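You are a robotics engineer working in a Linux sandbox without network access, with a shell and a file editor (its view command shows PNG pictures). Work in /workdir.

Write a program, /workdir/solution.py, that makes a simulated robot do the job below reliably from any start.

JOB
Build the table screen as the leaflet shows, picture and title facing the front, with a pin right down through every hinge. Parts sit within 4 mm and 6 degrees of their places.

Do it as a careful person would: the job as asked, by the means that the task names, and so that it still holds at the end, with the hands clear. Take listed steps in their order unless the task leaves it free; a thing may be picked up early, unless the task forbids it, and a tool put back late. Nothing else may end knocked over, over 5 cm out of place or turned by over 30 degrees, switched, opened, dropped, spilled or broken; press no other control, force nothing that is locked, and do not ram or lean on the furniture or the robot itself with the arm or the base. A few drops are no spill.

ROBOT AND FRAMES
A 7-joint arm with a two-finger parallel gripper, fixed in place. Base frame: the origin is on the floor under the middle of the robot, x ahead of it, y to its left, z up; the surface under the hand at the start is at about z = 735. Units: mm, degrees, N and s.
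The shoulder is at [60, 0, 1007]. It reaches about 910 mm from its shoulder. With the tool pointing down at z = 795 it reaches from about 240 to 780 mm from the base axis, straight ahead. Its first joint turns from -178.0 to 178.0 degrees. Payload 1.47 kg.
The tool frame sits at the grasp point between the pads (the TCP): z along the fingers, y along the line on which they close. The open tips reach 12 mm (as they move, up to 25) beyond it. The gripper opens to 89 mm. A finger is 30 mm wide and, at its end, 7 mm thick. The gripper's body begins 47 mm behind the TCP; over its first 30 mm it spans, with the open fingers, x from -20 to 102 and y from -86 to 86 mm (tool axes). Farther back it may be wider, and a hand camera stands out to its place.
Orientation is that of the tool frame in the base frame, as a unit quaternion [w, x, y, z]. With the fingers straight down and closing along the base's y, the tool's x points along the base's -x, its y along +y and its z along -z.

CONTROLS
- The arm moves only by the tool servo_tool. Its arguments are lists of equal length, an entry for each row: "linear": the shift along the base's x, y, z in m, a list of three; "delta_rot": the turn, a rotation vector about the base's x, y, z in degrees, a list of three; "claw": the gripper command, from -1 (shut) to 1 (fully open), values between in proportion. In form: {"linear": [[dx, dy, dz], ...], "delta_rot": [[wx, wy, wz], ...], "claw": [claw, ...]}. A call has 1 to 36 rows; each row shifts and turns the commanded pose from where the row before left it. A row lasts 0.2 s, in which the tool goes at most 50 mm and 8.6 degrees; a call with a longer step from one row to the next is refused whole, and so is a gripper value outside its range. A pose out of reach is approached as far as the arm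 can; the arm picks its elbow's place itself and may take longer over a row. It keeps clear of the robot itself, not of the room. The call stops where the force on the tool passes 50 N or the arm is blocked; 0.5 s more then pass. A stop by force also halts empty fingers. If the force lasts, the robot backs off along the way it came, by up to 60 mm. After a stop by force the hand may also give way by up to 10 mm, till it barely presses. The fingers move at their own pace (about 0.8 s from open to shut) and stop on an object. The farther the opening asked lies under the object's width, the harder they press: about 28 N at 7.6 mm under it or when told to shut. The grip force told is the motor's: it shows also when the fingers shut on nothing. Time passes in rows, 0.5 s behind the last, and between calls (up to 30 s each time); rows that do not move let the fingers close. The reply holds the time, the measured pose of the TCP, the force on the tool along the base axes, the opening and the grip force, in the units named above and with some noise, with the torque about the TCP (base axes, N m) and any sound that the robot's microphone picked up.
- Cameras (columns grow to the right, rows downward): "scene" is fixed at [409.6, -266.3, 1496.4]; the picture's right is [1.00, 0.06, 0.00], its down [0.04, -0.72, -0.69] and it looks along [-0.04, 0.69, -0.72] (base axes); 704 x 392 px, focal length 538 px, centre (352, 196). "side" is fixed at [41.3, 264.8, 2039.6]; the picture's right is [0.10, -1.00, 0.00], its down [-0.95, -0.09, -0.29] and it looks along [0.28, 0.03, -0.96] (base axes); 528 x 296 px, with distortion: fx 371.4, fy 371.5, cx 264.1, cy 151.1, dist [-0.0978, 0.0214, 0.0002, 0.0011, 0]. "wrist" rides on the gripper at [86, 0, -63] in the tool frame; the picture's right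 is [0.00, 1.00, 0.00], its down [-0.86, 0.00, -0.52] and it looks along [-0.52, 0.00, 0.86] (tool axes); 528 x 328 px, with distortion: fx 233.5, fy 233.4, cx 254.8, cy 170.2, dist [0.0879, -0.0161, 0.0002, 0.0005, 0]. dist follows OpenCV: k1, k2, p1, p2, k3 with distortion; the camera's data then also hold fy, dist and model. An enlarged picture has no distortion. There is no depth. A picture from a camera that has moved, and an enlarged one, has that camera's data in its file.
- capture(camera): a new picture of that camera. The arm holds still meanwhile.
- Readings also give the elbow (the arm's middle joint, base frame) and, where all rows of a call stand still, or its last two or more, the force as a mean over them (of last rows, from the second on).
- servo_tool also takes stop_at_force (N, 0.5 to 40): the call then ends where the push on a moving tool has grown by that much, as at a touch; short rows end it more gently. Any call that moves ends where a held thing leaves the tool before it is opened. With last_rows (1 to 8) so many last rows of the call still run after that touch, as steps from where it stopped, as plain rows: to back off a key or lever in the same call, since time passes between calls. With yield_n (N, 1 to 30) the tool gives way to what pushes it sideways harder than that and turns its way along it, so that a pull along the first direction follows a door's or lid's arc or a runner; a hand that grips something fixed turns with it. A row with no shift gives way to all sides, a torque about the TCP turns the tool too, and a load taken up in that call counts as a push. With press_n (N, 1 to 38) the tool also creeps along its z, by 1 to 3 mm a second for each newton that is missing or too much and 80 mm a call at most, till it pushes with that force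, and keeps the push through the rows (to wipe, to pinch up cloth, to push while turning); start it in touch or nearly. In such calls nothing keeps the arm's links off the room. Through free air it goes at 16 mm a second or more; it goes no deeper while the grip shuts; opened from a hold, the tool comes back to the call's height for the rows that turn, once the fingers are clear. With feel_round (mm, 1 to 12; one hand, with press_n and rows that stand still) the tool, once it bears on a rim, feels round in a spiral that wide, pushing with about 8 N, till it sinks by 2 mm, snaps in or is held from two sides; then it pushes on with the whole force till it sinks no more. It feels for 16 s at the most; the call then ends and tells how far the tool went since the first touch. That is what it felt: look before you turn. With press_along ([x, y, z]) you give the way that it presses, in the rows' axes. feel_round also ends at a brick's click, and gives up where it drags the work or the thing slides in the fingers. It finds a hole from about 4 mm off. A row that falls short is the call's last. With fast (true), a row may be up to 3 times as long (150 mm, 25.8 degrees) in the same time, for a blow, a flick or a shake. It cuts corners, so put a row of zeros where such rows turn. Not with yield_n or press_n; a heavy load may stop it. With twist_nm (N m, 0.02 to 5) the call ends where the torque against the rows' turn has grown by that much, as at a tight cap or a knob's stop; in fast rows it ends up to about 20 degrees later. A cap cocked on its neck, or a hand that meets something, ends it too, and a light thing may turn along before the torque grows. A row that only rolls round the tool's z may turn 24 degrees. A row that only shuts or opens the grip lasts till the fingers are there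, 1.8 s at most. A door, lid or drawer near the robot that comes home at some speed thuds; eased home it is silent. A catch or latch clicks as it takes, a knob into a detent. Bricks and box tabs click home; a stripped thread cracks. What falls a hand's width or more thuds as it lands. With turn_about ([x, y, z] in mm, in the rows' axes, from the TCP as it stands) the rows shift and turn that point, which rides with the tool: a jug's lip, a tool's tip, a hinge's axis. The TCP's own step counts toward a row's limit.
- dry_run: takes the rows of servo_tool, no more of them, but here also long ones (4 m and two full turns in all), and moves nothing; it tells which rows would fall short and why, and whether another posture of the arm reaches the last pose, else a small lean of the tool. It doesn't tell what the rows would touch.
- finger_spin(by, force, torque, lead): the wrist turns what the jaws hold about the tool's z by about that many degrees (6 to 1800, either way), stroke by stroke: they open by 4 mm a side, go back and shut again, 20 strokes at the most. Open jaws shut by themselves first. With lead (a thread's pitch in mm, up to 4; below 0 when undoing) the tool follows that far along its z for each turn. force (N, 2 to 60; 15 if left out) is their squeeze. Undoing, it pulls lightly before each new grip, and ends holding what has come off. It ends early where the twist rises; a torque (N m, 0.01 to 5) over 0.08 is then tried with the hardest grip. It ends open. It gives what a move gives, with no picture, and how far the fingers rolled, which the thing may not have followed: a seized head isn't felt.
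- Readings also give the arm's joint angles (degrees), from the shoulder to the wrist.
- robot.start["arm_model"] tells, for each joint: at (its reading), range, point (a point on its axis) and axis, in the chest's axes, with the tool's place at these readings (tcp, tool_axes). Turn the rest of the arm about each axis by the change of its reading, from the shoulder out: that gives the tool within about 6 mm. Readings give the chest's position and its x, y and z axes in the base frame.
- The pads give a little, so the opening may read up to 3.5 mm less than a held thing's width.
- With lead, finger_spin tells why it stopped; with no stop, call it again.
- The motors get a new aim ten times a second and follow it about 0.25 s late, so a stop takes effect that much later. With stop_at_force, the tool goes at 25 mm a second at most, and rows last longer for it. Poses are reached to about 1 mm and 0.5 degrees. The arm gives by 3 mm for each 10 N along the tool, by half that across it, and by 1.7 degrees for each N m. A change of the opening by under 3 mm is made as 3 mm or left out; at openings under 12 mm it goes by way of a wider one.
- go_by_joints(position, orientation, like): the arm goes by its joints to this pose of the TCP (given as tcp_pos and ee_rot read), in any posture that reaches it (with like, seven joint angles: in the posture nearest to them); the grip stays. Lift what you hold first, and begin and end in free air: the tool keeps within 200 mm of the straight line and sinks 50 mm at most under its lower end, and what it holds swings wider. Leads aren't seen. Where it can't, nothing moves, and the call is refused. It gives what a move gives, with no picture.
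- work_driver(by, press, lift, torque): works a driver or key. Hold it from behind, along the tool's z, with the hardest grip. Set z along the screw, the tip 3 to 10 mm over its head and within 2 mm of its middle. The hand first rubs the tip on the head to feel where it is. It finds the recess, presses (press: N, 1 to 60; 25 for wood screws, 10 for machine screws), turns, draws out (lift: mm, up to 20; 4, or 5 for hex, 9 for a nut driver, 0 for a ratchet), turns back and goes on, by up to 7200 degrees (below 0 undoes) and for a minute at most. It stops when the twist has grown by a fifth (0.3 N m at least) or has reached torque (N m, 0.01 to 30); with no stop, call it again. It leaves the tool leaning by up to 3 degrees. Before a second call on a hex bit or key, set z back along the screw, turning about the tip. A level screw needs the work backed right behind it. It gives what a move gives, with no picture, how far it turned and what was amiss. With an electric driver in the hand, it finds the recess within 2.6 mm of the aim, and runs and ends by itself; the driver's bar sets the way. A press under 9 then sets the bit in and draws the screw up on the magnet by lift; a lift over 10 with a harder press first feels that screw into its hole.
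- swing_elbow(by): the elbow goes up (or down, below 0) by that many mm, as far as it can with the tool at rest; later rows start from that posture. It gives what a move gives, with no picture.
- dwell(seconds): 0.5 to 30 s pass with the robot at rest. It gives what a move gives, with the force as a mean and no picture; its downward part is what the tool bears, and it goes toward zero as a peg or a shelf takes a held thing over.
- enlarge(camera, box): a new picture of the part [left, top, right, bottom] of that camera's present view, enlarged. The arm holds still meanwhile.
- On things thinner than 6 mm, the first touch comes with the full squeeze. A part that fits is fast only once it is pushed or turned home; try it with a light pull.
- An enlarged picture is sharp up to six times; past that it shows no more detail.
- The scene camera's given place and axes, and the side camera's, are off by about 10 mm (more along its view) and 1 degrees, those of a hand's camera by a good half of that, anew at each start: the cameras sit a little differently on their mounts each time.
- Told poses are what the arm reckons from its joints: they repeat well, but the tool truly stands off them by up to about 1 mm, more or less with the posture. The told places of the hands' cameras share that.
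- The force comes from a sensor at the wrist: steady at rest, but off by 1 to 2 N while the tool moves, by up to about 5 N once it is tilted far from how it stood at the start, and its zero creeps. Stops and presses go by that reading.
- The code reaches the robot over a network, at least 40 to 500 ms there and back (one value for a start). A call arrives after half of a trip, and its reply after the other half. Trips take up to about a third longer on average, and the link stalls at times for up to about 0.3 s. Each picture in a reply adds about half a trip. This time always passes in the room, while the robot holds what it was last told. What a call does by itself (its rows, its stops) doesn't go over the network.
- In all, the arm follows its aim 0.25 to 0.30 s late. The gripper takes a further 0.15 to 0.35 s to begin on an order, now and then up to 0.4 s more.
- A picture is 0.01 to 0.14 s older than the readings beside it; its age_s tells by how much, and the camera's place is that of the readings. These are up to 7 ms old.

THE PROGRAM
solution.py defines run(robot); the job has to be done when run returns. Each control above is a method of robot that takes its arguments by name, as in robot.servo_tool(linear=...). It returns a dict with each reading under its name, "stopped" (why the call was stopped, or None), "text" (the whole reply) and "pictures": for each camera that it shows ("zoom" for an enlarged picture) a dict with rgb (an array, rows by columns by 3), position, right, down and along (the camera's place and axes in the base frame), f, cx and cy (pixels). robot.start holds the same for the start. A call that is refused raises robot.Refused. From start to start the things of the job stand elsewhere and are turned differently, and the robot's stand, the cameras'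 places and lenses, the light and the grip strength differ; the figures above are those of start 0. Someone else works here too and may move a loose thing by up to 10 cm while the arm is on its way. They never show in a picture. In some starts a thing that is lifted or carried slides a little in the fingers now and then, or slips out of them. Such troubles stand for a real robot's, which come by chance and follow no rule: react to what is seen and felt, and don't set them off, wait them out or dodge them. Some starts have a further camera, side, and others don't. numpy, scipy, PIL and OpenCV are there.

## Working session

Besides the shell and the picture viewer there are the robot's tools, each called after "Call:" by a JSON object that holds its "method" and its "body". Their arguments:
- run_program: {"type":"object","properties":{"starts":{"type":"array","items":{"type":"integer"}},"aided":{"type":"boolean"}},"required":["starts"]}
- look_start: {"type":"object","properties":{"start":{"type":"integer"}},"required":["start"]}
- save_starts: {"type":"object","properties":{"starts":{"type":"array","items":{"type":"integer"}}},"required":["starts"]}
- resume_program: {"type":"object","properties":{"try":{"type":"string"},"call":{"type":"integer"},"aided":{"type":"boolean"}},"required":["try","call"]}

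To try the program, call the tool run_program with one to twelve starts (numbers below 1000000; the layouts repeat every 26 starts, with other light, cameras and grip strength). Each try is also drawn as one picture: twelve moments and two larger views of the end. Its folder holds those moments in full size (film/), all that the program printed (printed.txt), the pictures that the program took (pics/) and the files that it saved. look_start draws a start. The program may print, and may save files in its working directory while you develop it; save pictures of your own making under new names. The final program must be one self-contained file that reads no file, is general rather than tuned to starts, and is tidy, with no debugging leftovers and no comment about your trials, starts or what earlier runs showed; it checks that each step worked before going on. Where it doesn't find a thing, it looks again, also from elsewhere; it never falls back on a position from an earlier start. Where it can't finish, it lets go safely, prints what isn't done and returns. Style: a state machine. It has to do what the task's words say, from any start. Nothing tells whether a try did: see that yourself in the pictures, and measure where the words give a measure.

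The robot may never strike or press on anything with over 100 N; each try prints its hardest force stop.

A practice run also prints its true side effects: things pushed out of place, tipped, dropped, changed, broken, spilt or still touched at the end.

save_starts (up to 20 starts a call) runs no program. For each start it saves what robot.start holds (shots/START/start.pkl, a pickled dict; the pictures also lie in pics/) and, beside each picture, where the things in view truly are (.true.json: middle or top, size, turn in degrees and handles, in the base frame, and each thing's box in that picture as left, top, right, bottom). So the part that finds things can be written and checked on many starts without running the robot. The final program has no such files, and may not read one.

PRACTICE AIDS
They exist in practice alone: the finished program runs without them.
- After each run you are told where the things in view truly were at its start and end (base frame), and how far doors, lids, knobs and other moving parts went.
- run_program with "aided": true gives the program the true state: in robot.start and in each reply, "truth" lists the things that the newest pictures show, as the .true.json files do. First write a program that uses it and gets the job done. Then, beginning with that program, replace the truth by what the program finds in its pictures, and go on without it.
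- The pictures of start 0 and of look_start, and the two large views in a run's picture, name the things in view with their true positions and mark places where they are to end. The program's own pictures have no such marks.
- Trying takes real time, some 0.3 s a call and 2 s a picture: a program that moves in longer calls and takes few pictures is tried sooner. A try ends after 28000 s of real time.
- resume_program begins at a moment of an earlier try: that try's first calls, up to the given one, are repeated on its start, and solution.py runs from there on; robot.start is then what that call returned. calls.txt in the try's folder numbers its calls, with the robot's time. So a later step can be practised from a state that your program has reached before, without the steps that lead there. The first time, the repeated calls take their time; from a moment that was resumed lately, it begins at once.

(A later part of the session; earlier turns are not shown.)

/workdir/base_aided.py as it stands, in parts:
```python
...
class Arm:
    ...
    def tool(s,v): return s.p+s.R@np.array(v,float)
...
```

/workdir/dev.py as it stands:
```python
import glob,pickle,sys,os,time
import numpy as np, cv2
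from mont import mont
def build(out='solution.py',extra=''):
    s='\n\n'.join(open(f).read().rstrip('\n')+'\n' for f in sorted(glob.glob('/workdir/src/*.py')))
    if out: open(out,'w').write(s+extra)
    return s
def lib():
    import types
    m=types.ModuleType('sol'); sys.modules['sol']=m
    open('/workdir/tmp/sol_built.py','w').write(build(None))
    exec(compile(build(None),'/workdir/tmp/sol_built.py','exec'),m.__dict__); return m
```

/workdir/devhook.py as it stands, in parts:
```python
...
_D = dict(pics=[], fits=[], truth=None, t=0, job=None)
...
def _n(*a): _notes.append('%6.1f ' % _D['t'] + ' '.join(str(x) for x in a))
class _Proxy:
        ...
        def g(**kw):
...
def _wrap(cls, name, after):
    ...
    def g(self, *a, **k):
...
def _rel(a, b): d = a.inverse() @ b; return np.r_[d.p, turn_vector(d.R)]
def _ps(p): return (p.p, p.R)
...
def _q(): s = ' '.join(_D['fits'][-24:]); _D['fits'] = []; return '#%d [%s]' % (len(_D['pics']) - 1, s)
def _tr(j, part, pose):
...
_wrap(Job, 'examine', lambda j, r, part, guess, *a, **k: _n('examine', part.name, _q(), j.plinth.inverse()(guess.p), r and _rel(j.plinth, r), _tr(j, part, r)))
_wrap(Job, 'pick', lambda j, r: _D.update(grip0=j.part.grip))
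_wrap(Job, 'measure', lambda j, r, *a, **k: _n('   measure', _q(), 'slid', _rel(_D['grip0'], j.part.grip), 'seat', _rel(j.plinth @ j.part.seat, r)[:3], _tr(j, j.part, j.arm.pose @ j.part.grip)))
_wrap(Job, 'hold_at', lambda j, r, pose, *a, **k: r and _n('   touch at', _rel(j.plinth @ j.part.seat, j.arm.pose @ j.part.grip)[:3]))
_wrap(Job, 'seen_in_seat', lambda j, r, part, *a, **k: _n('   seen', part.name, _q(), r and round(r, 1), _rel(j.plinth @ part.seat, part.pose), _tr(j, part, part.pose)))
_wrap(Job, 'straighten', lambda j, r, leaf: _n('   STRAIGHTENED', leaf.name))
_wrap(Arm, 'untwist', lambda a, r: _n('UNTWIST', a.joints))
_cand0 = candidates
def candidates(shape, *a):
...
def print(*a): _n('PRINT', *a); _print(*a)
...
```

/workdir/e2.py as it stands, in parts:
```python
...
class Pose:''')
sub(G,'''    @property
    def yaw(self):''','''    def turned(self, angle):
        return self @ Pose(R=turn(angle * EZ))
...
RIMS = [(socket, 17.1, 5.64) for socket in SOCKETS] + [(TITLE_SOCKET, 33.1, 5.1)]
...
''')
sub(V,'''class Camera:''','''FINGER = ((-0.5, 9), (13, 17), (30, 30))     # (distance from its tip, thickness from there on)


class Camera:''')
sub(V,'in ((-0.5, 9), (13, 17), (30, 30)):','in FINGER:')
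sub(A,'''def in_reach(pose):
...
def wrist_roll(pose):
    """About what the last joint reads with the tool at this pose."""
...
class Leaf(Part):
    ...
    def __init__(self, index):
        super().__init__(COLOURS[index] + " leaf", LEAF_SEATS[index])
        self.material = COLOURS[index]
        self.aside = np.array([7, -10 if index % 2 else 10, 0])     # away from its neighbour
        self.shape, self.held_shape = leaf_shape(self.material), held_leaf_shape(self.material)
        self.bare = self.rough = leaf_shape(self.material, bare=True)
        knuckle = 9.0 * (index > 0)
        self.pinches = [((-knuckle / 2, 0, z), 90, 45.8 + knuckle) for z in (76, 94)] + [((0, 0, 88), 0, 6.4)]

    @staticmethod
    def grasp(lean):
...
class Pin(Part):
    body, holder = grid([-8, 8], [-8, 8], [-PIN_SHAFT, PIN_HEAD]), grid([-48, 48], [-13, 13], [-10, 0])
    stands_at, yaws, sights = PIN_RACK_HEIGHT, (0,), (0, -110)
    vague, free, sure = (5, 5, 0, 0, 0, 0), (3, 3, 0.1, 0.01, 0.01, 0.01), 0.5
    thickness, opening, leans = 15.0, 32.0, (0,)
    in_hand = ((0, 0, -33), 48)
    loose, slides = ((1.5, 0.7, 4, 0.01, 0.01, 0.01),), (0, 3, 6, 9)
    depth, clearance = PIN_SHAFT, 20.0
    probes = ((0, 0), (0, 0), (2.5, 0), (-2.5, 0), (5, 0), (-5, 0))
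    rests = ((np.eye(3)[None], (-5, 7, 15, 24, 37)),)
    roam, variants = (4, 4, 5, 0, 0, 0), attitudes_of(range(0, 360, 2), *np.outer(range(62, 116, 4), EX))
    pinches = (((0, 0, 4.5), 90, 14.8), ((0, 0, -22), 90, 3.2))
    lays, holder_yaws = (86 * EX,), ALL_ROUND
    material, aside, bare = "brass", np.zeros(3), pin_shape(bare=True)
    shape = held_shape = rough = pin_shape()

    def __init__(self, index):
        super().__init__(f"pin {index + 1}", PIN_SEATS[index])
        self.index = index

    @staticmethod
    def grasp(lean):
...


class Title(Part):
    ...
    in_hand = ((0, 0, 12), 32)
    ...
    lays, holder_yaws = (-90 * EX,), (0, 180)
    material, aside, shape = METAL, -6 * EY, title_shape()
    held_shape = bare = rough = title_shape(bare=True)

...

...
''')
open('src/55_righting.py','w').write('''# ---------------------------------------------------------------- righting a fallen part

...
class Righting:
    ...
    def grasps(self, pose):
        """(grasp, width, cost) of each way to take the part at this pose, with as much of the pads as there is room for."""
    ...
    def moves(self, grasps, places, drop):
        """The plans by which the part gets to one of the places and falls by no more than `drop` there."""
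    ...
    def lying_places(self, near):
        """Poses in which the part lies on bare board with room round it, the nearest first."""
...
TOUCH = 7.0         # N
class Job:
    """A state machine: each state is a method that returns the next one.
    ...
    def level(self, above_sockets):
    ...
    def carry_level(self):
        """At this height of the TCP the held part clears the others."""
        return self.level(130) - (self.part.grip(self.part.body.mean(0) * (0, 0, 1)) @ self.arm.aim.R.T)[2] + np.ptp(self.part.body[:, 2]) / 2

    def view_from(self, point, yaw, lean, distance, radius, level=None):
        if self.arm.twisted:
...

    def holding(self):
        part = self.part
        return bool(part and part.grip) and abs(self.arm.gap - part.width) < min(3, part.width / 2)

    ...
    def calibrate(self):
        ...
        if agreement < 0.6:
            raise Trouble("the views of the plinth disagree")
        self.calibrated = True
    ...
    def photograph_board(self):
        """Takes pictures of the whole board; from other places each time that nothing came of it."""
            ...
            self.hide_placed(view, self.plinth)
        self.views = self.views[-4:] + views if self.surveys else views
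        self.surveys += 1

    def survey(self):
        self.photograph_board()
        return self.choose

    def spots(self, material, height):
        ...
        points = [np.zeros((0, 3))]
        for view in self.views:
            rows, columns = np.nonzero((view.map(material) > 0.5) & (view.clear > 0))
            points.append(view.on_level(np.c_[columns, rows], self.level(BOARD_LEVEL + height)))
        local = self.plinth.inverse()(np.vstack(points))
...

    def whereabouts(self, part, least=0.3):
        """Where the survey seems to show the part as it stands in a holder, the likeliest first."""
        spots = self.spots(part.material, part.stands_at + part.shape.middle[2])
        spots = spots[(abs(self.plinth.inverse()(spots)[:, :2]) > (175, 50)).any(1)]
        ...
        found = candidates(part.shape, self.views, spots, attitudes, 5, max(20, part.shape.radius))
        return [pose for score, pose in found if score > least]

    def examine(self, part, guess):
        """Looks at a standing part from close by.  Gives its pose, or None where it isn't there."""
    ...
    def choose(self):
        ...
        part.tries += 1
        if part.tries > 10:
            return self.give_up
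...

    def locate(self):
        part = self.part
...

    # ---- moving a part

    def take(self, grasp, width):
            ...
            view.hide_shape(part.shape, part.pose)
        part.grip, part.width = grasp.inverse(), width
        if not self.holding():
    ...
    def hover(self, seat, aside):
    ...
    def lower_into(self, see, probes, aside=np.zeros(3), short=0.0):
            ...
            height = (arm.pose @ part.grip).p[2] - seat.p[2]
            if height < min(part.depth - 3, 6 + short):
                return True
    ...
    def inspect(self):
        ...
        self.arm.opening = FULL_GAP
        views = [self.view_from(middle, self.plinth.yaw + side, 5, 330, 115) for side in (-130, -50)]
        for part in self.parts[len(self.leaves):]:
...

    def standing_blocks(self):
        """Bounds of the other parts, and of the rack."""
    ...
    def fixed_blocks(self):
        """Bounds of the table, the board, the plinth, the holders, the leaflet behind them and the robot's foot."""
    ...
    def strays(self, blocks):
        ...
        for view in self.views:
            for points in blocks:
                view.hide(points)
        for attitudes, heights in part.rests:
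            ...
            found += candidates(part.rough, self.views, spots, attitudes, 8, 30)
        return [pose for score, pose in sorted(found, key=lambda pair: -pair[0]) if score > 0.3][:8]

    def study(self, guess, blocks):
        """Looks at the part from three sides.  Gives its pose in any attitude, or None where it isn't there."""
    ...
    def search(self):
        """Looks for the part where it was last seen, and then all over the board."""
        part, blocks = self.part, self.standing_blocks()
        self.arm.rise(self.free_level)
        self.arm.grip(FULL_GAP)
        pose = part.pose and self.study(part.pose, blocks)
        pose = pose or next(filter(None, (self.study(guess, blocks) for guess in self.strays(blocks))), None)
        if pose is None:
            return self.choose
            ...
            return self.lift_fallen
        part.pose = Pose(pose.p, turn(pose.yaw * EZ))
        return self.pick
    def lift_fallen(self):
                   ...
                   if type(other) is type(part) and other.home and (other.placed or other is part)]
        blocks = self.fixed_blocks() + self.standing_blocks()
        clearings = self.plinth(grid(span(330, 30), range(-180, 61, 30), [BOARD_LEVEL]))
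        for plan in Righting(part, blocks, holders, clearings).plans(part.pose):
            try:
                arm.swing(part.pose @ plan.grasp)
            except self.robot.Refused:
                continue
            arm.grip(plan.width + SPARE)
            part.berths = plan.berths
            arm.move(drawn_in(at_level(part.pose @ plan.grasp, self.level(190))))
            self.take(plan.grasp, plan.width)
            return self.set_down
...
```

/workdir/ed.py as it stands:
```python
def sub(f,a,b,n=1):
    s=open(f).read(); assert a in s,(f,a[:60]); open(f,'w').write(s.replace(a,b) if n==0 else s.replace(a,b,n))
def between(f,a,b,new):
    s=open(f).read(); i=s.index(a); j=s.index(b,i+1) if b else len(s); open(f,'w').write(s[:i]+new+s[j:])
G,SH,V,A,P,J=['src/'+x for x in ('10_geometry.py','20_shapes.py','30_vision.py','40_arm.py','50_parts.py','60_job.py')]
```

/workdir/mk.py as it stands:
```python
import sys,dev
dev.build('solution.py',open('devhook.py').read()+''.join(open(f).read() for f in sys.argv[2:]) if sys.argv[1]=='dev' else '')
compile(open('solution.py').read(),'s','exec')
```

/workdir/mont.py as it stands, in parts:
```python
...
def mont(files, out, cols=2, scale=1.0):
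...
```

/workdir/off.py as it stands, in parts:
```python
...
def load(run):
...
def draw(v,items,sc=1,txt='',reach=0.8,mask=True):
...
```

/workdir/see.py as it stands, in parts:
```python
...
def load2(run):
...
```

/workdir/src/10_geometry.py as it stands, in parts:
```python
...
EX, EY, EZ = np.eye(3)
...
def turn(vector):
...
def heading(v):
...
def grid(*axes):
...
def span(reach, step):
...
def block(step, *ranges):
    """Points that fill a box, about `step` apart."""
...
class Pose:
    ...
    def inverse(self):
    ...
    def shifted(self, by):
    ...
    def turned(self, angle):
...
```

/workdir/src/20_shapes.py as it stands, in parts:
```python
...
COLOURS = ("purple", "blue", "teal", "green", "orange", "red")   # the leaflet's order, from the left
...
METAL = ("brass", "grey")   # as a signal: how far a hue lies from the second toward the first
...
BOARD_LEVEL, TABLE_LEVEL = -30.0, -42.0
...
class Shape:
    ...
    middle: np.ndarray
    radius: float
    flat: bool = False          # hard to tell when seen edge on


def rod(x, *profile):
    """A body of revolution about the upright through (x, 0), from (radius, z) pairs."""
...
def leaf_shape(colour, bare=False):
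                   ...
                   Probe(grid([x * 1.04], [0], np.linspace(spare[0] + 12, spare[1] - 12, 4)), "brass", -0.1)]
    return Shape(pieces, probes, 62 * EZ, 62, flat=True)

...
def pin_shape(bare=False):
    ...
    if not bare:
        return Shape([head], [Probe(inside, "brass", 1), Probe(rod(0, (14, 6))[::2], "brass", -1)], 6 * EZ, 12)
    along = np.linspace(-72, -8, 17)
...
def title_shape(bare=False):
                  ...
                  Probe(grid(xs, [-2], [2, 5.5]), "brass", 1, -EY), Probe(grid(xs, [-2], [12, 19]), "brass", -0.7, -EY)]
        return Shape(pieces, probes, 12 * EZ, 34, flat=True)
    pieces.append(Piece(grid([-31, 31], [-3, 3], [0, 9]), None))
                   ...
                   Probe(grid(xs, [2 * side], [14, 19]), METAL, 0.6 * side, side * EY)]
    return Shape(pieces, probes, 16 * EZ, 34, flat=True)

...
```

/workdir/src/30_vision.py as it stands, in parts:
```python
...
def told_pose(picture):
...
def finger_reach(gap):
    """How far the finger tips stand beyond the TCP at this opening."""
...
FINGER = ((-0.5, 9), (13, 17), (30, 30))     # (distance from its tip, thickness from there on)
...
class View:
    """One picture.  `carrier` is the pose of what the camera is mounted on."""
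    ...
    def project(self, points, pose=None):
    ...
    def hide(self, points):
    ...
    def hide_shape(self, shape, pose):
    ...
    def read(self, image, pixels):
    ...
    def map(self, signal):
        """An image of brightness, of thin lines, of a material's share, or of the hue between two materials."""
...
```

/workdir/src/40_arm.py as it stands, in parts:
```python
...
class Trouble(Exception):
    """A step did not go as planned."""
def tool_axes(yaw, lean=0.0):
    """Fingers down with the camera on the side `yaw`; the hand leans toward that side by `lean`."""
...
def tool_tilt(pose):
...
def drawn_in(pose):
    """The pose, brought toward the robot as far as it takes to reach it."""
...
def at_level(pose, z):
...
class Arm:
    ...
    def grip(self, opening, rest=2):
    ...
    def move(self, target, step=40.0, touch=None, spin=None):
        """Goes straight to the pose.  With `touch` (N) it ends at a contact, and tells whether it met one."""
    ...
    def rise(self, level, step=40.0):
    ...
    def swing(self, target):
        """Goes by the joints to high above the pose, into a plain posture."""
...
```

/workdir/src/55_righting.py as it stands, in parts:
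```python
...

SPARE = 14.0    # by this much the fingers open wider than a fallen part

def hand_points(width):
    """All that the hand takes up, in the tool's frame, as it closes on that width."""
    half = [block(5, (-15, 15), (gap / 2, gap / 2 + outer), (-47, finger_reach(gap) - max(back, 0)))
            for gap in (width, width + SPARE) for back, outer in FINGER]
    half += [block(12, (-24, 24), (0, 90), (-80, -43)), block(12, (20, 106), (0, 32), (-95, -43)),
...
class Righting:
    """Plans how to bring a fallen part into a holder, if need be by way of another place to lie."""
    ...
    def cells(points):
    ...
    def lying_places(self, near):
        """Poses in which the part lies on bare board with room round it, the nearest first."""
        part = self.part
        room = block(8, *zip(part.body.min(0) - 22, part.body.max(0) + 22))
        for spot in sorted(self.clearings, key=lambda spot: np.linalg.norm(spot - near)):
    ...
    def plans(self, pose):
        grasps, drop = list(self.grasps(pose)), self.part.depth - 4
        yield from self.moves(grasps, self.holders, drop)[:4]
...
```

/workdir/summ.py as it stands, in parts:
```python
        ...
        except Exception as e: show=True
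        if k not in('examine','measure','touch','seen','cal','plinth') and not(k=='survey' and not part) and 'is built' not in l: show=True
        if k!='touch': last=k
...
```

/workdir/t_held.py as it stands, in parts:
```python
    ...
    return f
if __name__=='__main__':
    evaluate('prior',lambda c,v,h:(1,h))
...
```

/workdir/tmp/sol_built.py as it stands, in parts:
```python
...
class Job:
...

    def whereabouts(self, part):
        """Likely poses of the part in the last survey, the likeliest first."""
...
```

```bash
cd /workdir && cat > e3.py <<'E'
from ed import *
sub(SH,'''    radius: float
    flat: bool = False ''','''    radius: float
    material: object = None     # the signal by which it is first spotted
    flat: bool = False ''')
sub(SH,'return Shape(pieces, probes, 62 * EZ, 62, flat=True)','return Shape(pieces, probes, 62 * EZ, 62, colour, flat=True)')
sub(SH,'"brass", -1)], 6 * EZ, 12)','"brass", -1)], 6 * EZ, 12, "brass")')
sub(SH,'12 * EZ, 34, flat=True)','12 * EZ, 34, "brass", flat=True)')
sub(SH,'16 * EZ, 34, flat=True)','16 * EZ, 34, METAL, flat=True)')
sub(P,'''        self.material = COLOURS[index]
''','')
sub(P,'self.material','COLOURS[index]',0)
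sub(P,'material, aside, bare = "brass", np','aside, bare = np')
sub(P,'material, aside, shape = METAL, ','aside, shape = ')
sub(P,'(0,), (0, -110)','(0,), (0, 110)')
sub(G,'''    @property
    def yaw(self):''','''    def upright(self):
        return Pose(self.p, turn(self.yaw * EZ))

    @property
    def yaw(self):''')
sub('src/55_righting.py','self.part.depth - 4','self.part.depth - 4.5')
between(J,'''        return self.level(130) - (self''','    def view_from','''        return self.level(130) + max(35, -(self.part.grip(self.part.body) @ self.arm.aim.R[2]).min())

''')
sub(J,'return bool(part and part.grip) and abs(','return bool(part and part.grip) and self.arm.opening == 0 and abs(')
sub(J,'''            raise Trouble("the views of the plinth disagree")''','''            self.arm.camera.mount = self.arm.told_mount
            raise Trouble("the views of the plinth disagree")''')
sub(J,'''        self.views = self.views[-4:] + views if self.surveys else views
        self.surveys += 1

    def survey(self):
        self.photograph_board()
''','''        self.surveys += 1
        return views

    def survey(self):
        self.views = self.photograph_board()
''')
sub(J,'def whereabouts(self, part, least=0.3)','def whereabouts(self, part)')
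sub(J,'if score > least]','if score > 0.3]')
sub(J,'self.spots(part.material, part.stands_at','self.spots(part.shape.material, part.stands_at')
sub(J,'if part.tries > 10','if part.tries > 9')
between(J,'    def locate(self):','    # ---- moving a part','''    def find_standing(self, part):
        """Finds the part in its holder, and blots it and all false leads out of the survey."""
        last_seen = [part.pose] if part.pose and part.pose.tilt < 1 else []
        for guess in last_seen + self.whereabouts(part):
            pose = self.examine(part, guess)
            for view in self.views:
                view.hide_shape(part.shape, pose or guess)
            if pose:
                part.pose = pose.upright()
                part.home = part.home or part.pose
                return True
        return False

    def locate(self):
        self.arm.rise(self.free_level)
        self.arm.grip(max(self.part.opening, 60))
        if self.find_standing(self.part):
            return self.pick
        return self.search if self.surveys else self.survey

''')
sub(J,'''        for view in self.views:
            view.hide_shape(part.shape, part.pose)
        part.grip, part.width''','''        part.grip, part.width''')
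sub(J,'min(part.depth - 3, 6 + short)','min(part.depth - 3.5, 6 + short)')
sub(J,'for side in (-130, -50)]','for side in (-50, 10)]')
between(J,'    def standing_blocks','    def study','''    def tall_blocks(self):
        """Bounds of the parts that are in their places, and of the pins' rack."""
        return ([part.pose(part.body) for part in self.parts if part.placed]
                + [part.home(part.holder) for part in self.parts if part.home and isinstance(part, Pin)])

    def socket_blocks(self):
        return [(self.plinth @ at)(grid([-x - 1, x + 1], [-y - 1, y + 1], [-10, 1])) for at, x, y in RIMS]

    def all_blocks(self):
        """Bounds of all that is in the way of the hand, with the leaflet behind the board and the robot's foot."""
        others = [part for part in self.parts if part is not self.part]
        for part in others:
            if not part.pose:
                self.find_standing(part)
        fixed = [grid([-700, 700], [-700, 700], [TABLE_LEVEL]), grid([-400, 400], [-215, 105], [BOARD_LEVEL]),
                 grid([-171, 171], [-46, 46], [-13]), grid([-500, 500], [110, 300], [240])]
        fixed += [grid([146, 181], [25, 56], [-14]) * corner for corner in grid([-1, 1], [-1, 1], [1])]
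        return ([self.plinth(points) for points in fixed] + self.socket_blocks() + [rod(0, (150, 2000))]
                + [part.home(part.holder) for part in self.parts if part.home]
                + [part.pose(part.body) for part in others if part.pose])

    def strays(self):
        """Where two new surveys seem to show the part, in any attitude, the likeliest first."""
        shape, found = self.part.rough, []
        self.views = self.photograph_board() + self.photograph_board()
        for view in self.views:
            for points in self.tall_blocks() + self.socket_blocks() * (shape.material == "brass"):
                view.hide(points)
        for attitudes, heights in self.part.rests:
            spots = np.vstack([self.spots(shape.material, height) for height in heights])
            found += candidates(shape, self.views, spots, attitudes, 8, 30)
        return [pose for score, pose in sorted(found, key=lambda pair: -pair[0]) if score > 0.3][:8]

''')
sub(J,'def study(self, guess, blocks)','def study(self, guess)')
sub(J,'''            for points in blocks:
                views[-1]''','''            for points in self.tall_blocks():
                views[-1]''')
sub(J,'''        part, blocks = self.part, self.standing_blocks()
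''','''        part = self.part
''')
sub(J,'''        pose = part.pose and self.study(part.pose, blocks)
        pose = pose or next(filter(None, (self.study(guess, blocks) for guess in self.strays(blocks))), None)
''','''        pose = (part.pose and self.study(part.pose)) or next(filter(None, map(self.study, self.strays())), None)
''')
sub(J,'part.pose = Pose(pose.p, turn(pose.yaw * EZ))','part.pose = pose.upright()')
sub(J,'''        blocks = self.fixed_blocks() + self.standing_blocks()
''','')
sub(J,'Righting(part, blocks, holders','Righting(part, self.all_blocks(), holders')
sub(J,'''            try:
                arm.swing(part.pose @ plan.grasp)
''','''            target = part.pose @ plan.grasp
            try:
                arm.swing(target)
''')
sub(J,'''            arm.move(drawn_in(at_level(part.pose @ plan.grasp, self.level(190))))
''','''            arm.move(drawn_in(at_level(target, self.level(190))))
            if arm.move(target.shifted(45 * EZ), 5, TOUCH):
                raise Trouble(f"the hand met something on its way to the {part.name}")
''')
# dev hooks
sub('devhook.py',"_wrap(Job, 'pick', lambda j, r: _D.update(grip0=j.part.grip))","_wrap(Job, 'take', lambda j, r, *a: (_D.update(grip0=j.part.grip), j.part.pose.tilt > 1 and _n('TOOK gap', j.arm.gap, j.arm.joints)))")
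sub('devhook.py',"_wrap(Job, 'measure',","_wrap(Job, 'see_seat',")
sub('devhook.py',"_n('   touch at', _rel(j.plinth @ j.part.seat, j.arm.pose @ j.part.grip)[:3]))","_n('   touch at', _rel(j.plinth @ j.part.seat, j.arm.pose @ j.part.grip)[:3], 'aim', _rel(pose, j.arm.pose @ j.part.grip)[:3]))")
sub('devhook.py',"r and round(r, 1), _rel(j.plinth @ part.seat, part.pose), _tr(j, part, part.pose)))","r and round(float(np.linalg.norm(r(part.shape.middle) - (j.plinth @ part.seat)(part.shape.middle))), 1), r and _rel(j.plinth @ part.seat, r), _tr(j, part, r)))")
sub('devhook.py',"_cand0 = candidates","""_wrap(Job, 'press_home', lambda j, r, p: _n('   PRESSED', p.name))
_wrap(Job, 'inspect', lambda j, r: _n('inspect', _q()))
_wrap(Job, 'sight_plinth', lambda j, r, g: j.calibrated and _n('SIGHT', _q(), r and _rel(j.plinth, r)))
_wrap(Job, 'strays', lambda j, r: _n('STRAYS', _q(), [tuple(j.plinth.inverse()(p(j.part.rough.middle)).round().astype(int).tolist()) for p in r[:4]]))
_wrap(Job, 'study', lambda j, r, g: _n('STUDY', j.part.name, _q(), j.plinth.inverse()(g(j.part.rough.middle)), r and (j.plinth.inverse()(r(j.part.rough.middle)), round(r.tilt, 1), j.plinth.R.T @ r.R[:, 2], j.plinth.R.T @ r.R[:, 1]), _tr(j, j.part, r)))
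_wrap(Job, 'see_bare_grip', lambda j, r: _n('   BARE', _q(), 'slid', _rel(_D['grip0'], j.part.grip), _tr(j, j.part, j.arm.pose @ j.part.grip)))
_wrap(Job, 'set_down', lambda j, r: _n('SETDOWN', j.part.name, j.plinth.inverse()(j.part.pose.p), round(j.part.pose.tilt)))
_wrap(Arm, 'swing', lambda a, r, t: round(tool_tilt(t)) and _n('   SWING tilt', round(tool_tilt(t)), 'roll', round(wrist_roll(t)), a.joints))
_plans0 = Righting.plans
def _plans(self, pose):
    for p in _plans0(self, pose):
        _n('PLAN', p.width, 'q', p.grasp.p, 'tilt %.0f -> %.0f' % (tool_tilt(pose @ p.grasp), tool_tilt(p.berths[0][0] @ p.grasp)), _D['job'].plinth.inverse()(p.berths[0][0].p), 'lying' * (p.berths[0][0].tilt > 1), 'short %.1f cost %.0f' % (p.berths[0][1], p.cost)); yield p
Righting.plans = _plans
_cand0 = candidates""")
sub('summ.py',"'seen','cal','plinth')","'seen','cal','plinth')")
E
python3 e3.py && python3 mk.py dev && python3 -c "import solution" && cat > x_fall.py <<'E'

def run(robot):
    j = _D['job'] = Job(_Proxy(robot)); arm = j.arm
    rng = np.random.default_rng(int(abs(robot.start['pictures']['wrist']['rgb'].astype(int).sum())) + SEED)
    victims = {}
    for names, k in VICTIMS:
        for n in rng.choice(names, k, replace=False): victims[j.parts[n].name] = 1
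    carry0 = Job.carry
    def carry(self):
        part = self.part
        if not victims.pop(part.name, 0): return carry0(self)
        tgt = self.hover(self.plinth @ part.seat, part.aside) @ part.grip.inverse(); lv = self.carry_level
        f = rng.choice([0, rng.uniform(0.1, 0.9)], p=[0.4, 0.6])
        if f == 0: arm.move(drawn_in(arm.aim.shifted(np.r_[rng.normal(0, 4, 2), rng.uniform(5, 70)])))
        else:
            arm.rise(lv); a = arm.aim
            arm.move(drawn_in(at_level(Pose(a.p + f * (tgt.p - a.p), a.R @ turn(rng.normal(0, 2, 3))), lv)))
        _n('DROP', part.name, self.plinth.inverse()((arm.pose @ part.grip).p))
        arm.grip(80, 8); arm.rise(self.free_level + 40); arm.grip(0)
        raise Trouble('dropped')
    Job.carry = carry
    if STOP is not None:
        choose0 = Job.choose
        def choose(self):
            return None if not victims and self.part.placed else choose0(self)
        Job.choose = choose
    try: j.run()
    except Exception: _n(_tb.format_exc()); raise
    finally:
        open('notes.txt', 'w').write('\n'.join(_notes) + '\n'); c = j.arm.camera
        _pk.dump(dict(pics=_D['pics'], mount=_ps(c.mount), grey=c.grey, plinth=j.plinth and _ps(j.plinth)), open('log.pkl', 'wb'))
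E
echo 'SEED=0; STOP=1; VICTIMS=[([0,1,2],3)]' > x_cfg.py; python3 mk.py dev x_fall.py x_cfg.py
```

```text
(no output)
```

Call:
{"method": "run_program", "body": {"starts": [52,54], "aided": true}}

```text
start 52: the program ran to its end; ended at 270 s after 109 calls; force stops 0; side effects: none; picture: runs/022_start52/film.png
truly, at the start (base frame, mm): purple screen leaf middle [563.0, 130.0, 803.0], turned -45.0 degrees; blue screen leaf middle [210.0, 603.0, 803.0], turned -45.0 degrees; teal screen leaf middle [680.0, 133.0, 803.0], turned -45.0 degrees; green screen leaf middle [334.0, 607.0, 803.0], turned -45.0 degrees; orange screen leaf middle [206.0, 486.0, 803.0], turned -45.0 degrees; red screen leaf middle [677.0, 263.0, 803.0], turned -45.0 degrees; hinge pin middle [268.0, 392.0, 797.0], turned -45.0 degrees; hinge pin middle [295.0, 366.0, 797.0], turned -45.0 degrees; hinge pin middle [322.0, 339.0, 797.0], turned -45.0 degrees; hinge pin middle [349.0, 312.0, 797.0], turned -45.0 degrees; hinge pin middle [375.0, 285.0, 797.0], turned -45.0 degrees; title plate middle [461.0, 211.0, 759.0], turned -45.0 degrees; screen board middle [450.0, 377.0, 782.0], turned -45.0 degrees; slate plinth middle [489.0, 416.0, 762.0], turned -45.0 degrees
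truly, at the end (base frame, mm): purple screen leaf middle [530.0, 250.0, 750.0], turned 49.0 degrees; blue screen leaf middle [210.0, 603.0, 803.0], turned -45.0 degrees; teal screen leaf middle [680.0, 133.0, 803.0], turned -45.0 degrees; green screen leaf middle [334.0, 607.0, 803.0], turned -45.0 degrees; orange screen leaf middle [206.0, 486.0, 803.0], turned -45.0 degrees; red screen leaf middle [677.0, 263.0, 803.0], turned -45.0 degrees; hinge pin middle [268.0, 392.0, 797.0], turned -45.0 degrees; hinge pin middle [295.0, 366.0, 797.0], turned -45.0 degrees; hinge pin middle [322.0, 339.0, 797.0], turned -45.0 degrees; hinge pin middle [349.0, 312.0, 797.0], turned -45.0 degrees; hinge pin middle [375.0, 285.0, 797.0], turned -45.0 degrees; title plate middle [461.0, 211.0, 759.0], turned -45.0 degrees; screen board middle [450.0, 377.0, 782.0], turned -45.0 degrees; slate plinth middle [489.0, 416.0, 762.0], turned -45.0 degrees
carry: dropped
There is no room to take the purple leaf.
Not done: purple leaf, blue leaf, teal leaf, green leaf, orange leaf, red leaf, pin 1, pin 2, pin 3, pin 4, pin 5, title plate

start 54: the program ran to its end; ended at 621 s after 269 calls; force stops 0; side effects: sc purple on the floor; picture: runs/022_start54/film.png
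truly, at the start (base frame, mm): purple screen leaf middle [563.0, 130.0, 803.0], turned -45.0 degrees; blue screen leaf middle [210.0, 603.0, 803.0], turned -45.0 degrees; teal screen leaf middle [680.0, 133.0, 803.0], turned -45.0 degrees; green screen leaf middle [334.0, 607.0, 803.0], turned -45.0 degrees; orange screen leaf middle [206.0, 486.0, 803.0], turned -45.0 degrees; red screen leaf middle [677.0, 263.0, 803.0], turned -45.0 degrees; hinge pin middle [268.0, 392.0, 797.0], turned -45.0 degrees; hinge pin middle [295.0, 366.0, 797.0], turned -45.0 degrees; hinge pin middle [322.0, 339.0, 797.0], turned -45.0 degrees; hinge pin middle [349.0, 312.0, 797.0], turned -45.0 degrees; hinge pin middle [375.0, 285.0, 797.0], turned -45.0 degrees; title plate middle [461.0, 211.0, 759.0], turned -45.0 degrees
truly, at the end (base frame, mm): purple screen leaf middle [-7.0, -352.0, 3.0], turned 21.0 degrees; blue screen leaf middle [210.0, 603.0, 803.0], turned -45.0 degrees; teal screen leaf middle [680.0, 133.0, 803.0], turned -45.0 degrees; green screen leaf middle [334.0, 607.0, 803.0], turned -45.0 degrees; orange screen leaf middle [206.0, 486.0, 803.0], turned -45.0 degrees; red screen leaf middle [677.0, 263.0, 803.0], turned -45.0 degrees; hinge pin middle [268.0, 392.0, 797.0], turned -45.0 degrees; hinge pin middle [295.0, 366.0, 797.0], turned -45.0 degrees; hinge pin middle [322.0, 339.0, 797.0], turned -45.0 degrees; hinge pin middle [349.0, 312.0, 797.0], turned -45.0 degrees; hinge pin middle [375.0, 285.0, 797.0], turned -45.0 degrees; title plate middle [461.0, 211.0, 759.0], turned -45.0 degrees
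carry: dropped
Not done: purple leaf, blue leaf, teal leaf, green leaf, orange leaf, red leaf, pin 1, pin 2, pin 3, pin 4, pin 5, title plate
```

```bash
cd /workdir && cat > nn.py <<'E'
import sys,glob,re
for d in sorted(glob.glob('runs/'+sys.argv[1]+'*')):
    print('==',d)
    L=[l for l in open(d+'/notes.txt').read().split('\n') if re.search(sys.argv[2] if len(sys.argv)>2 and sys.argv[2] else r'DROP|PLAN|STUDY|STRAYS|TOOK|BARE|SETDOWN|SWING|PRINT|touch|TEXT|Error|File|PRESSED|inspect',l)]
    for l in L[:int(sys.argv[3]) if len(sys.argv)>3 else 60]: print(re.sub(r'\s+',' ',re.sub(r'array|np.float64','',re.sub(r'(#\d+) \[[^\]]*?(( ?[s\d.-]+){0,8})\]',r'\1 [\2]',l)))[:260])
E
python3 nn.py 022 '' 14
```

```text
== runs/022_start52
 92.7 DROP purple leaf [ 42.2 -55.2 130.3]
 96.1 TEXT ['heard: thud'] [39.5, 14.3, 1.2, 91.6, -2.0, 75.0, 87.9]
 98.5 PRINT carry: dropped
 126.2 STUDY purple leaf #19 [s0.15] [ 250.5 -150.1 32.1] None 
 173.4 STRAYS #27 [0.21] [(152, -92, -26), (120, -92, -26), (160, -100, -7), (184, -92, -26)]
 207.4 STUDY purple leaf #30 [ s1.28 0.83 s1.04 0.67 s0.82 0.62 s0.82 0.65] [152. -92. -26.] (([151.8, -92.3, -26.3]), 90.1, ([ 1. , 0.1, -0. ]), ([ 0., -0., 1.])) TRUE [-0.9 -0.7 1.6] tilt 90
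 267.1 PRINT There is no room to take the purple leaf.
 270.2 PRINT Not done: purple leaf, blue leaf, teal leaf, green leaf, orange leaf, red leaf, pin 1, pin 2, pin 3, pin 4, pin 5, title plate
== runs/022_start54
 93.0 DROP purple leaf [ 248.4 -161.1 30.7]
 96.2 TEXT ['heard: thud, thud'] [20.6, 10.3, -6.6, 113.4, 1.8, 56.2, 57.7]
 100.1 PRINT carry: dropped
 128.1 STUDY purple leaf #19 [s0.04] [ 250.3 -151. 32.1] None 
 174.8 STRAYS #27 [0.11] []
 196.9 STUDY purple leaf #29 [s0.04] [ 250.3 -151. 32.1] None 
 252.4 STRAYS #37 [0.11] []
 263.0 STUDY purple leaf #39 [s0.04] [ 250.3 -151. 32.1] None 
 295.7 STRAYS #47 [] []
 310.5 STUDY purple leaf #49 [s0.05] [ 250.3 -151. 32.1] None 
 360.5 STRAYS #57 [0.11] []
 380.6 STUDY purple leaf #59 [s0.04] [ 250.3 -151. 32.1] None 
 436.8 STRAYS #67 [0.11] []
 447.2 STUDY purple leaf #69 [s0.04] [ 250.3 -151. 32.1] None 
```

```bash
cd /workdir && cat > t_plan.py <<'E'
from off import *
HOME=dict(zip(range(12),[(250,-150),(-330,-65),(335,-65),(-245,25),(-250,-150),(245,25)]+[(12-38*k,-173) for k in range(5)]+[(125,-165)]))
def job(n,at=(489,416)):
    j=Job.__new__(Job); j.plinth=Pose((*at,777),turn(-45*EZ)); j.leaves=[Leaf(i) for i in range(6)]; j.parts=j.leaves+[Pin(k) for k in range(5)]+[Title()]
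    for i,p in enumerate(j.parts):
        p.home=p.pose=j.plinth@Pose((*HOME[i],-30+p.stands_at))
        if i<n: p.placed=True; p.pose=j.plinth@p.seat
    j.part=part=j.parts[n]
    holders=[o.home.turned(y) for o in j.parts for y in part.holder_yaws if type(o) is type(part) and (o.placed or o is part)]
    return j,Righting(part,j.all_blocks(),holders,j.plinth(grid(span(330,30),range(-180,61,30),[BOARD_LEVEL])))
def show(j,pose,p): return '%.0f tilt %.0f->%.0f %s %s short %.1f'%(p.width,tool_tilt(pose@p.grasp),tool_tilt(p.berths[0][0]@p.grasp),j.plinth.inverse()(p.berths[0][0].p),'lying'*(p.berths[0][0].tilt>1),p.berths[0][1])
if __name__=='__main__':
    j,r=job(0); R=np.array([[0,0,1],[1,0,0],[0,1,0.]]); R=np.c_[np.cross([0,0,1],[1,0,0]),[0,0,1],[1,0,0]]
    pose=j.plinth@Pose(np.array([151.8,-92.3,-26.3])-R@(62*EZ),R)
    t=time.time(); g=list(r.grasps(pose)); print(len(g),time.time()-t,[(round(tool_tilt(pose@a)),round(c)) for a,b,c in g])
    L=list(r.lying_places(pose.p)); print(len(L),time.time()-t)
    for pl in L[:400:40]: print(j.plinth.inverse()(pl(62*EZ)),j.plinth.R.T@pl.R[:,2],len(r.moves(g,[pl],3)),len(list(r.grasps(pl))),len(r.moves(r.grasps(pl),r.holders,7.5)))
E
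python3 t_plan.py
```

```text
0 0.2125701904296875 []
76 0.95585036277771
[ 144.7 -118.6    3. ] [-1.   0.3  0. ] 0 24 4
[303.9   3.9   3. ] [0.7 0.7 0. ] 0 1 0
```

```bash
cd /workdir && cat > t_f.py <<'E'
from see import *
st=pickle.load(open('shots/0/start.pkl','rb')); q=st['ee_rot']; tool=Pose(st['tcp_pos'],Rotation.from_quat([*q[1:],q[0]]).as_matrix())
D,view,pl=load2('020_start0'); cam=Camera(Pose(*D['mount']))
v=View(st['pictures']['wrist'],cam,tool); sc=4
im=cv2.resize(((v.rgb[:,:,::-1]/255)**0.5*255).clip(0,255).astype(np.uint8),None,fx=sc,fy=sc,interpolation=cv2.INTER_CUBIC)
for z in range(12,-40,-10):
    for y in (0,5,10,15,20,25,30):
        u=(v.project(tool((15,44.4+y,z)))+.5)*sc; cv2.circle(im,tuple(u.astype(int).tolist()),2,(0,0,255),-1)
cv2.imwrite('tmp/a.png',im[700:1312,1300:2112])
E
python3 t_f.py
```

```text
(no output)
```

View /workdir/tmp/a.png

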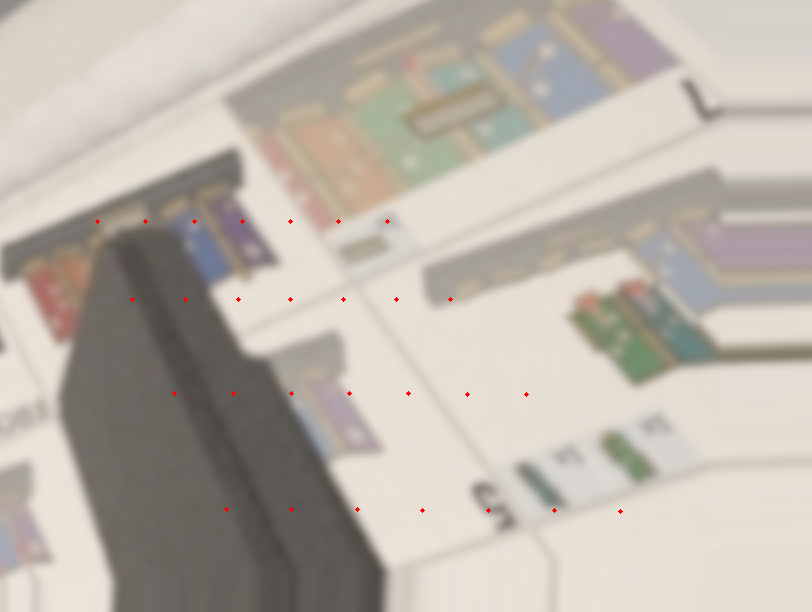

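```bash
cd /workdir && cat > e4.py <<'E'
from ed import *
R='src/55_righting.py'
sub(V,'''FINGER = ((-0.5, 9), (13, 17), (30, 30))     # (distance from its tip, thickness from there on)


''','')
sub(V,'in FINGER:','in ((-0.5, 9), (13, 17), (30, 30)):')
sub(R,'''finger_reach(gap) - max(back, 0)))
            for gap in (width, width + SPARE) for back, outer in FINGER]''','''finger_reach(gap) - back))
            for gap in (width, width + SPARE) for back, outer in ((0, 8), (13, 12.5), (35, 30))]''')
sub(R,'SPARE = 14.0','SPARE = 10.0')
sub(P,'''        knuckle = 9.0 * (index > 0)
        self.pinches = [((-knuckle / 2, 0, z), 90, 45.8 + knuckle) for z in (76, 94)] + [((0, 0, 88), 0, 6.4)]
''','''        left, right = 9.0 * (index > 0), 9.0 * (index < 5)          # the knuckles stand out by so much
        self.pinches = [((-left / 2, 0, 78), 90, 45.8 + left), ((0, 0, 88), 0, 6.4), ((-left / 2, 0, 98), 90, 45.8 + left),
                        ((right / 2, 0, 45), 90, 45.8 + right), ((right / 2, 0, 24), 90, 45.8 + right), ((0, 0, 36), 0, 6.4)]
''')
sub(P,'((0, 0, -22), 90, 3.2))','((0, 0, -20), 90, 3.2), ((0, 0, -45), 90, 3.2))')
sub(R,'part.body.min(0) - 22, part.body.max(0) + 22','part.body.min(0) - 12, part.body.max(0) + 12')
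E
python3 e4.py; cat > t_plan2.py <<'E'
from t_plan import *
from collections import Counter
rng=np.random.default_rng(1); C=Counter()
for n in eval(sys.argv[1]):
    j,r=job(n); part=j.part; k=0
    while k<int(sys.argv[2]):
        f=rng.choice([0,rng.uniform(0,1)]); p=part.home.p+f*((j.plinth@part.seat).p-part.home.p); p[:2]+=rng.normal(0,45,2); p[2]=747
        lay={Leaf:[90*EX,-90*EX]+([90*EY] if n==5 else [-90*EY] if n==0 else []),Pin:[86*EX],Title:[90*EX,-90*EX]}[type(part)]; lay=lay[rng.integers(len(lay))]
        R=turn(rng.uniform(0,360)*EZ)@turn(lay); pose=Pose(p-R@part.body.mean(0),R)
        x,y=r.cells(pose(block(4,*zip(part.body.min(0),part.body.max(0))))).T
        if abs(r.heights[y,x]-747).max()>1: continue
        pose.p[2]=747+(22.9 if lay[1] else {Leaf:3.7,Pin:7.1,Title:2}[type(part)]); k+=1
        t=time.time(); pl=next(r.plans(pose),None); kind='none' if pl is None else 'lying' if pl.berths[0][0].tilt>1 else 'direct'; C[type(part).__name__,kind]+=1
        if kind=='none' or '-v' in sys.argv or time.time()-t>10: print(part.name,j.plinth.inverse()(pose(part.bare.middle))[:2],round(heading(j.plinth.R.T@pose.R[:,2])),lay,len(list(r.grasps(pose))),pl and show(j,pose,pl),'%.1fs'%(time.time()-t))
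print(C)
E
python3 t_plan2.py "range(6)" 10 > tmp/o1 & python3 t_plan2.py "[8,10,10,11,11]" 12 > tmp/o2; wait; cat tmp/o1 tmp/o2
```

```text
purple leaf [  36.2 -101.5] -171 [90.  0.  0.] 22 None 1.3s
purple leaf [273.4 -73.8] 155 [ -0. -90.  -0.] 0 None 0.5s
blue leaf [-262.9  -46. ] 102 [90.  0.  0.] 0 None 0.6s
blue leaf [-235.3  -64.8] -54 [90.  0.  0.] 1 None 1.0s
blue leaf [-330.2   19.7] 94 [90.  0.  0.] 26 None 1.5s
blue leaf [-209.3  -86.5] 155 [-90.  -0.  -0.] 0 None 0.8s
blue leaf [-251.6  -55.8] 118 [90.  0.  0.] 0 None 0.5s
blue leaf [-249.1  -45.9] 138 [-90.  -0.  -0.] 0 None 0.7s
blue leaf [-223.1  -63.1] -61 [90.  0.  0.] 0 None 0.5s
green leaf [ -79.2 -110.1] -12 [-90.  -0.  -0.] 0 None 0.8s
green leaf [-211.1  -88.9] 174 [-90.  -0.  -0.] 0 None 0.8s
orange leaf [-79.1 -92.3] 11 [-90.  -0.  -0.] 0 None 0.8s
orange leaf [-116.6  -95.6] 15 [-90.  -0.  -0.] 0 None 0.8s
red leaf [157.6  83.2] 12 [ 0. 90.  0.] 0 None 0.4s
Counter({('Leaf', 'direct'): 25, ('Leaf', 'lying'): 21, ('Leaf', 'none'): 14})
pin 3 [-107.1  -80.5] 153 [86.  0.  0.] 0 None 0.6s
pin 3 [  13.9 -107.3] -31 [86.  0.  0.] 0 None 0.6s
pin 3 [-102.6  -95.7] -159 [86.  0.  0.] 0 None 0.6s
pin 3 [ -85.6 -137. ] -146 [86.  0.  0.] 0 None 0.6s
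pin 3 [-86.7 -76. ] -5 [86.  0.  0.] 0 None 0.6s
pin 3 [ 24.1 -90.3] -180 [86.  0.  0.] 0 None 0.6s
pin 3 [-129.2 -138.8] 173 [86.  0.  0.] 0 None 0.6s
pin 3 [ -52.8 -133.7] -12 [86.  0.  0.] 0 None 0.6s
pin 3 [ 78.1 -58.6] 19 [86.  0.  0.] 0 None 0.6s
pin 3 [-126.   -78.1] 133 [86.  0.  0.] 0 None 0.6s
pin 5 [ -73.7 -109.5] -162 [86.  0.  0.] 0 None 0.6s
pin 5 [-110.2 -135.3] -1 [86.  0.  0.] 0 None 0.6s
pin 5 [-120.8  -70. ] 140 [86.  0.  0.] 0 None 0.6s
pin 5 [-80.4 -83.1] 54 [86.  0.  0.] 0 None 0.6s
pin 5 [-32.3 -87.9] 12 [86.  0.  0.] 0 None 0.6s
pin 5 [-164.1 -139.6] -158 [86.  0.  0.] 0 None 0.6s
pin 5 [ 75.8 -66.1] 2 [86.  0.  0.] 0 None 0.6s
pin 5 [ -83.4 -138.9] 1 [86.  0.  0.] 0 None 0.6s
pin 5 [ -77.6 -136.5] -68 [86.  0.  0.] 0 None 0.5s
pin 5 [   6.3 -102.6] 144 [86.  0.  0.] 0 None 0.6s
pin 5 [-142.3  -71.7] 146 [86.  0.  0.] 0 None 0.6s
pin 5 [  34.  -134.6] 5 [86.  0.  0.] 0 None 0.6s
pin 5 [-125.8 -113.1] 11 [86.  0.  0.] 0 None 0.6s
pin 5 [ 29.9 -89.7] -17 [86.  0.  0.] 0 None 0.6s
pin 5 [-178.2  -66.5] 164 [86.  0.  0.] 0 None 0.6s
pin 5 [-171.3 -141.6] -168 [86.  0.  0.] 0 None 0.6s
title plate [-18.6 -81.5] 46 [-90.  -0.  -0.] 0 None 0.5s
title plate [  75.9 -123.1] 38 [90.  0.  0.] 4 None 0.7s
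title plate [  29.8 -119.2] 142 [90.  0.  0.] 0 None 0.6s
title plate [  17.3 -129.3] 135 [-90.  -0.  -0.] 0 None 0.6s
title plate [  78.4 -126.9] -169 [90.  0.  0.] 0 None 0.6s
title plate [  80.3 -112.3] 158 [90.  0.  0.] 11 None 0.6s
title plate [  3.8 -91.1] 64 [90.  0.  0.] 2 None 0.7s
title plate [ 52.2 -71.2] 64 [90.  0.  0.] 0 None 0.5s
title plate [ 121.  -200.1] 89 [90.  0.  0.] 35 None 0.8s
title plate [ -18.7 -105.6] -62 [90.  0.  0.] 1 None 0.7s
title plate [  63.  -100.9] 29 [90.  0.  0.] 21 None 0.8s
title plate [ 74.4 -97.7] 173 [90.  0.  0.] 25 None 0.7s
title plate [ -2.4 -85.1] -3 [-90.  -0.  -0.] 0 None 0.6s
title plate [  73.6 -123. ] 37 [90.  0.  0.] 4 None 0.7s
Counter({('Pin', 'none'): 26, ('Title', 'none'): 14, ('Title', 'lying'): 8, ('Pin', 'lying'): 5, ('Pin', 'direct'): 5, ('Title', 'direct'): 2})
```

```bash
cd /workdir && cat > x_hand.py <<'E'

def run(robot):
    arm = Arm(robot); out = []
    for yaw, gap in ((3, 25), (-87, 25), (-87, 70)):
        arm.opening = gap
        arm.move(Pose((420, 130, 1120), tool_axes(yaw))); arm.grip(gap, 5)
        v = View(robot.start['pictures']['scene'], Camera(told_pose(robot.start['pictures']['scene'])))
        c = v.project(arm.pose((0, 0, -70))); h = np.array([704, 392]) / 2 / 2
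        p = robot.enlarge(camera='scene', box=np.r_[c - h, c + h].clip(0, [704, 392, 704, 392]).round().astype(int).tolist())['pictures']['zoom']
        out.append((p, _ps(arm.pose), arm.gap))
    _pk.dump(out, open('hand.pkl', 'wb'))
E
python3 mk.py dev x_hand.py
```

```text
(no output)
```

Call:
{"method": "run_program", "body": {"starts": [0], "aided": true}}

```text
start 0: the program ran to its end; ended at 18 s after 9 calls; force stops 0; side effects: none; picture: runs/023_start0/film.png
truly, at the start (base frame, mm): purple screen leaf middle [563.0, 130.0, 803.0], turned -45.0 degrees; blue screen leaf middle [210.0, 603.0, 803.0], turned -45.0 degrees; teal screen leaf middle [680.0, 133.0, 803.0], turned -45.0 degrees; green screen leaf middle [334.0, 607.0, 803.0], turned -45.0 degrees; orange screen leaf middle [206.0, 486.0, 803.0], turned -45.0 degrees; red screen leaf middle [677.0, 263.0, 803.0], turned -45.0 degrees; hinge pin middle [268.0, 392.0, 797.0], turned -45.0 degrees; hinge pin middle [295.0, 366.0, 797.0], turned -45.0 degrees; hinge pin middle [322.0, 339.0, 797.0], turned -45.0 degrees; hinge pin middle [349.0, 312.0, 797.0], turned -45.0 degrees; hinge pin middle [375.0, 285.0, 797.0], turned -45.0 degrees; title plate middle [461.0, 211.0, 759.0], turned -45.0 degrees; screen board middle [450.0, 377.0, 782.0], turned -45.0 degrees; slate plinth middle [489.0, 416.0, 762.0], turned -45.0 degrees; screen leaflet middle [665.0, 590.0, 868.0], turned -50.0 degrees
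truly, at the end (base frame, mm): purple screen leaf middle [563.0, 130.0, 803.0], turned -45.0 degrees; blue screen leaf middle [210.0, 603.0, 803.0], turned -45.0 degrees; teal screen leaf middle [680.0, 133.0, 803.0], turned -45.0 degrees; green screen leaf middle [334.0, 607.0, 803.0], turned -45.0 degrees; orange screen leaf middle [206.0, 486.0, 803.0], turned -45.0 degrees; red screen leaf middle [677.0, 263.0, 803.0], turned -45.0 degrees; hinge pin middle [268.0, 392.0, 797.0], turned -45.0 degrees; hinge pin middle [295.0, 366.0, 797.0], turned -45.0 degrees; hinge pin middle [322.0, 339.0, 797.0], turned -45.0 degrees; hinge pin middle [349.0, 312.0, 797.0], turned -45.0 degrees; hinge pin middle [375.0, 285.0, 797.0], turned -45.0 degrees; title plate middle [461.0, 211.0, 759.0], turned -45.0 degrees
```

```bash
cd /workdir && cat > t_h.py <<'E'
from off import *
ims=[]
for p,ps,gap in pickle.load(open(sorted(glob.glob('runs/*/hand.pkl'))[-1],'rb')):
    v=View(p,Camera(told_pose(p))); t=Pose(*ps); im=draw(v,[],1,mask=False); side=abs(t.R[0,0])>0.5
    for z in range(25,-200,-25):
        for a in range(-100,126,25):
            u=v.project(t((a,0,z) if side else (0,a,z))); cv2.circle(im,tuple(u.round().astype(int).tolist()),2 if a==0 and z==0 else 1,(0,0,255),-1)
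    ims.append(im[:,130:570])
mont(ims,'tmp/a.png',3)
E
python3 t_h.py
```

```text
(no output)
```

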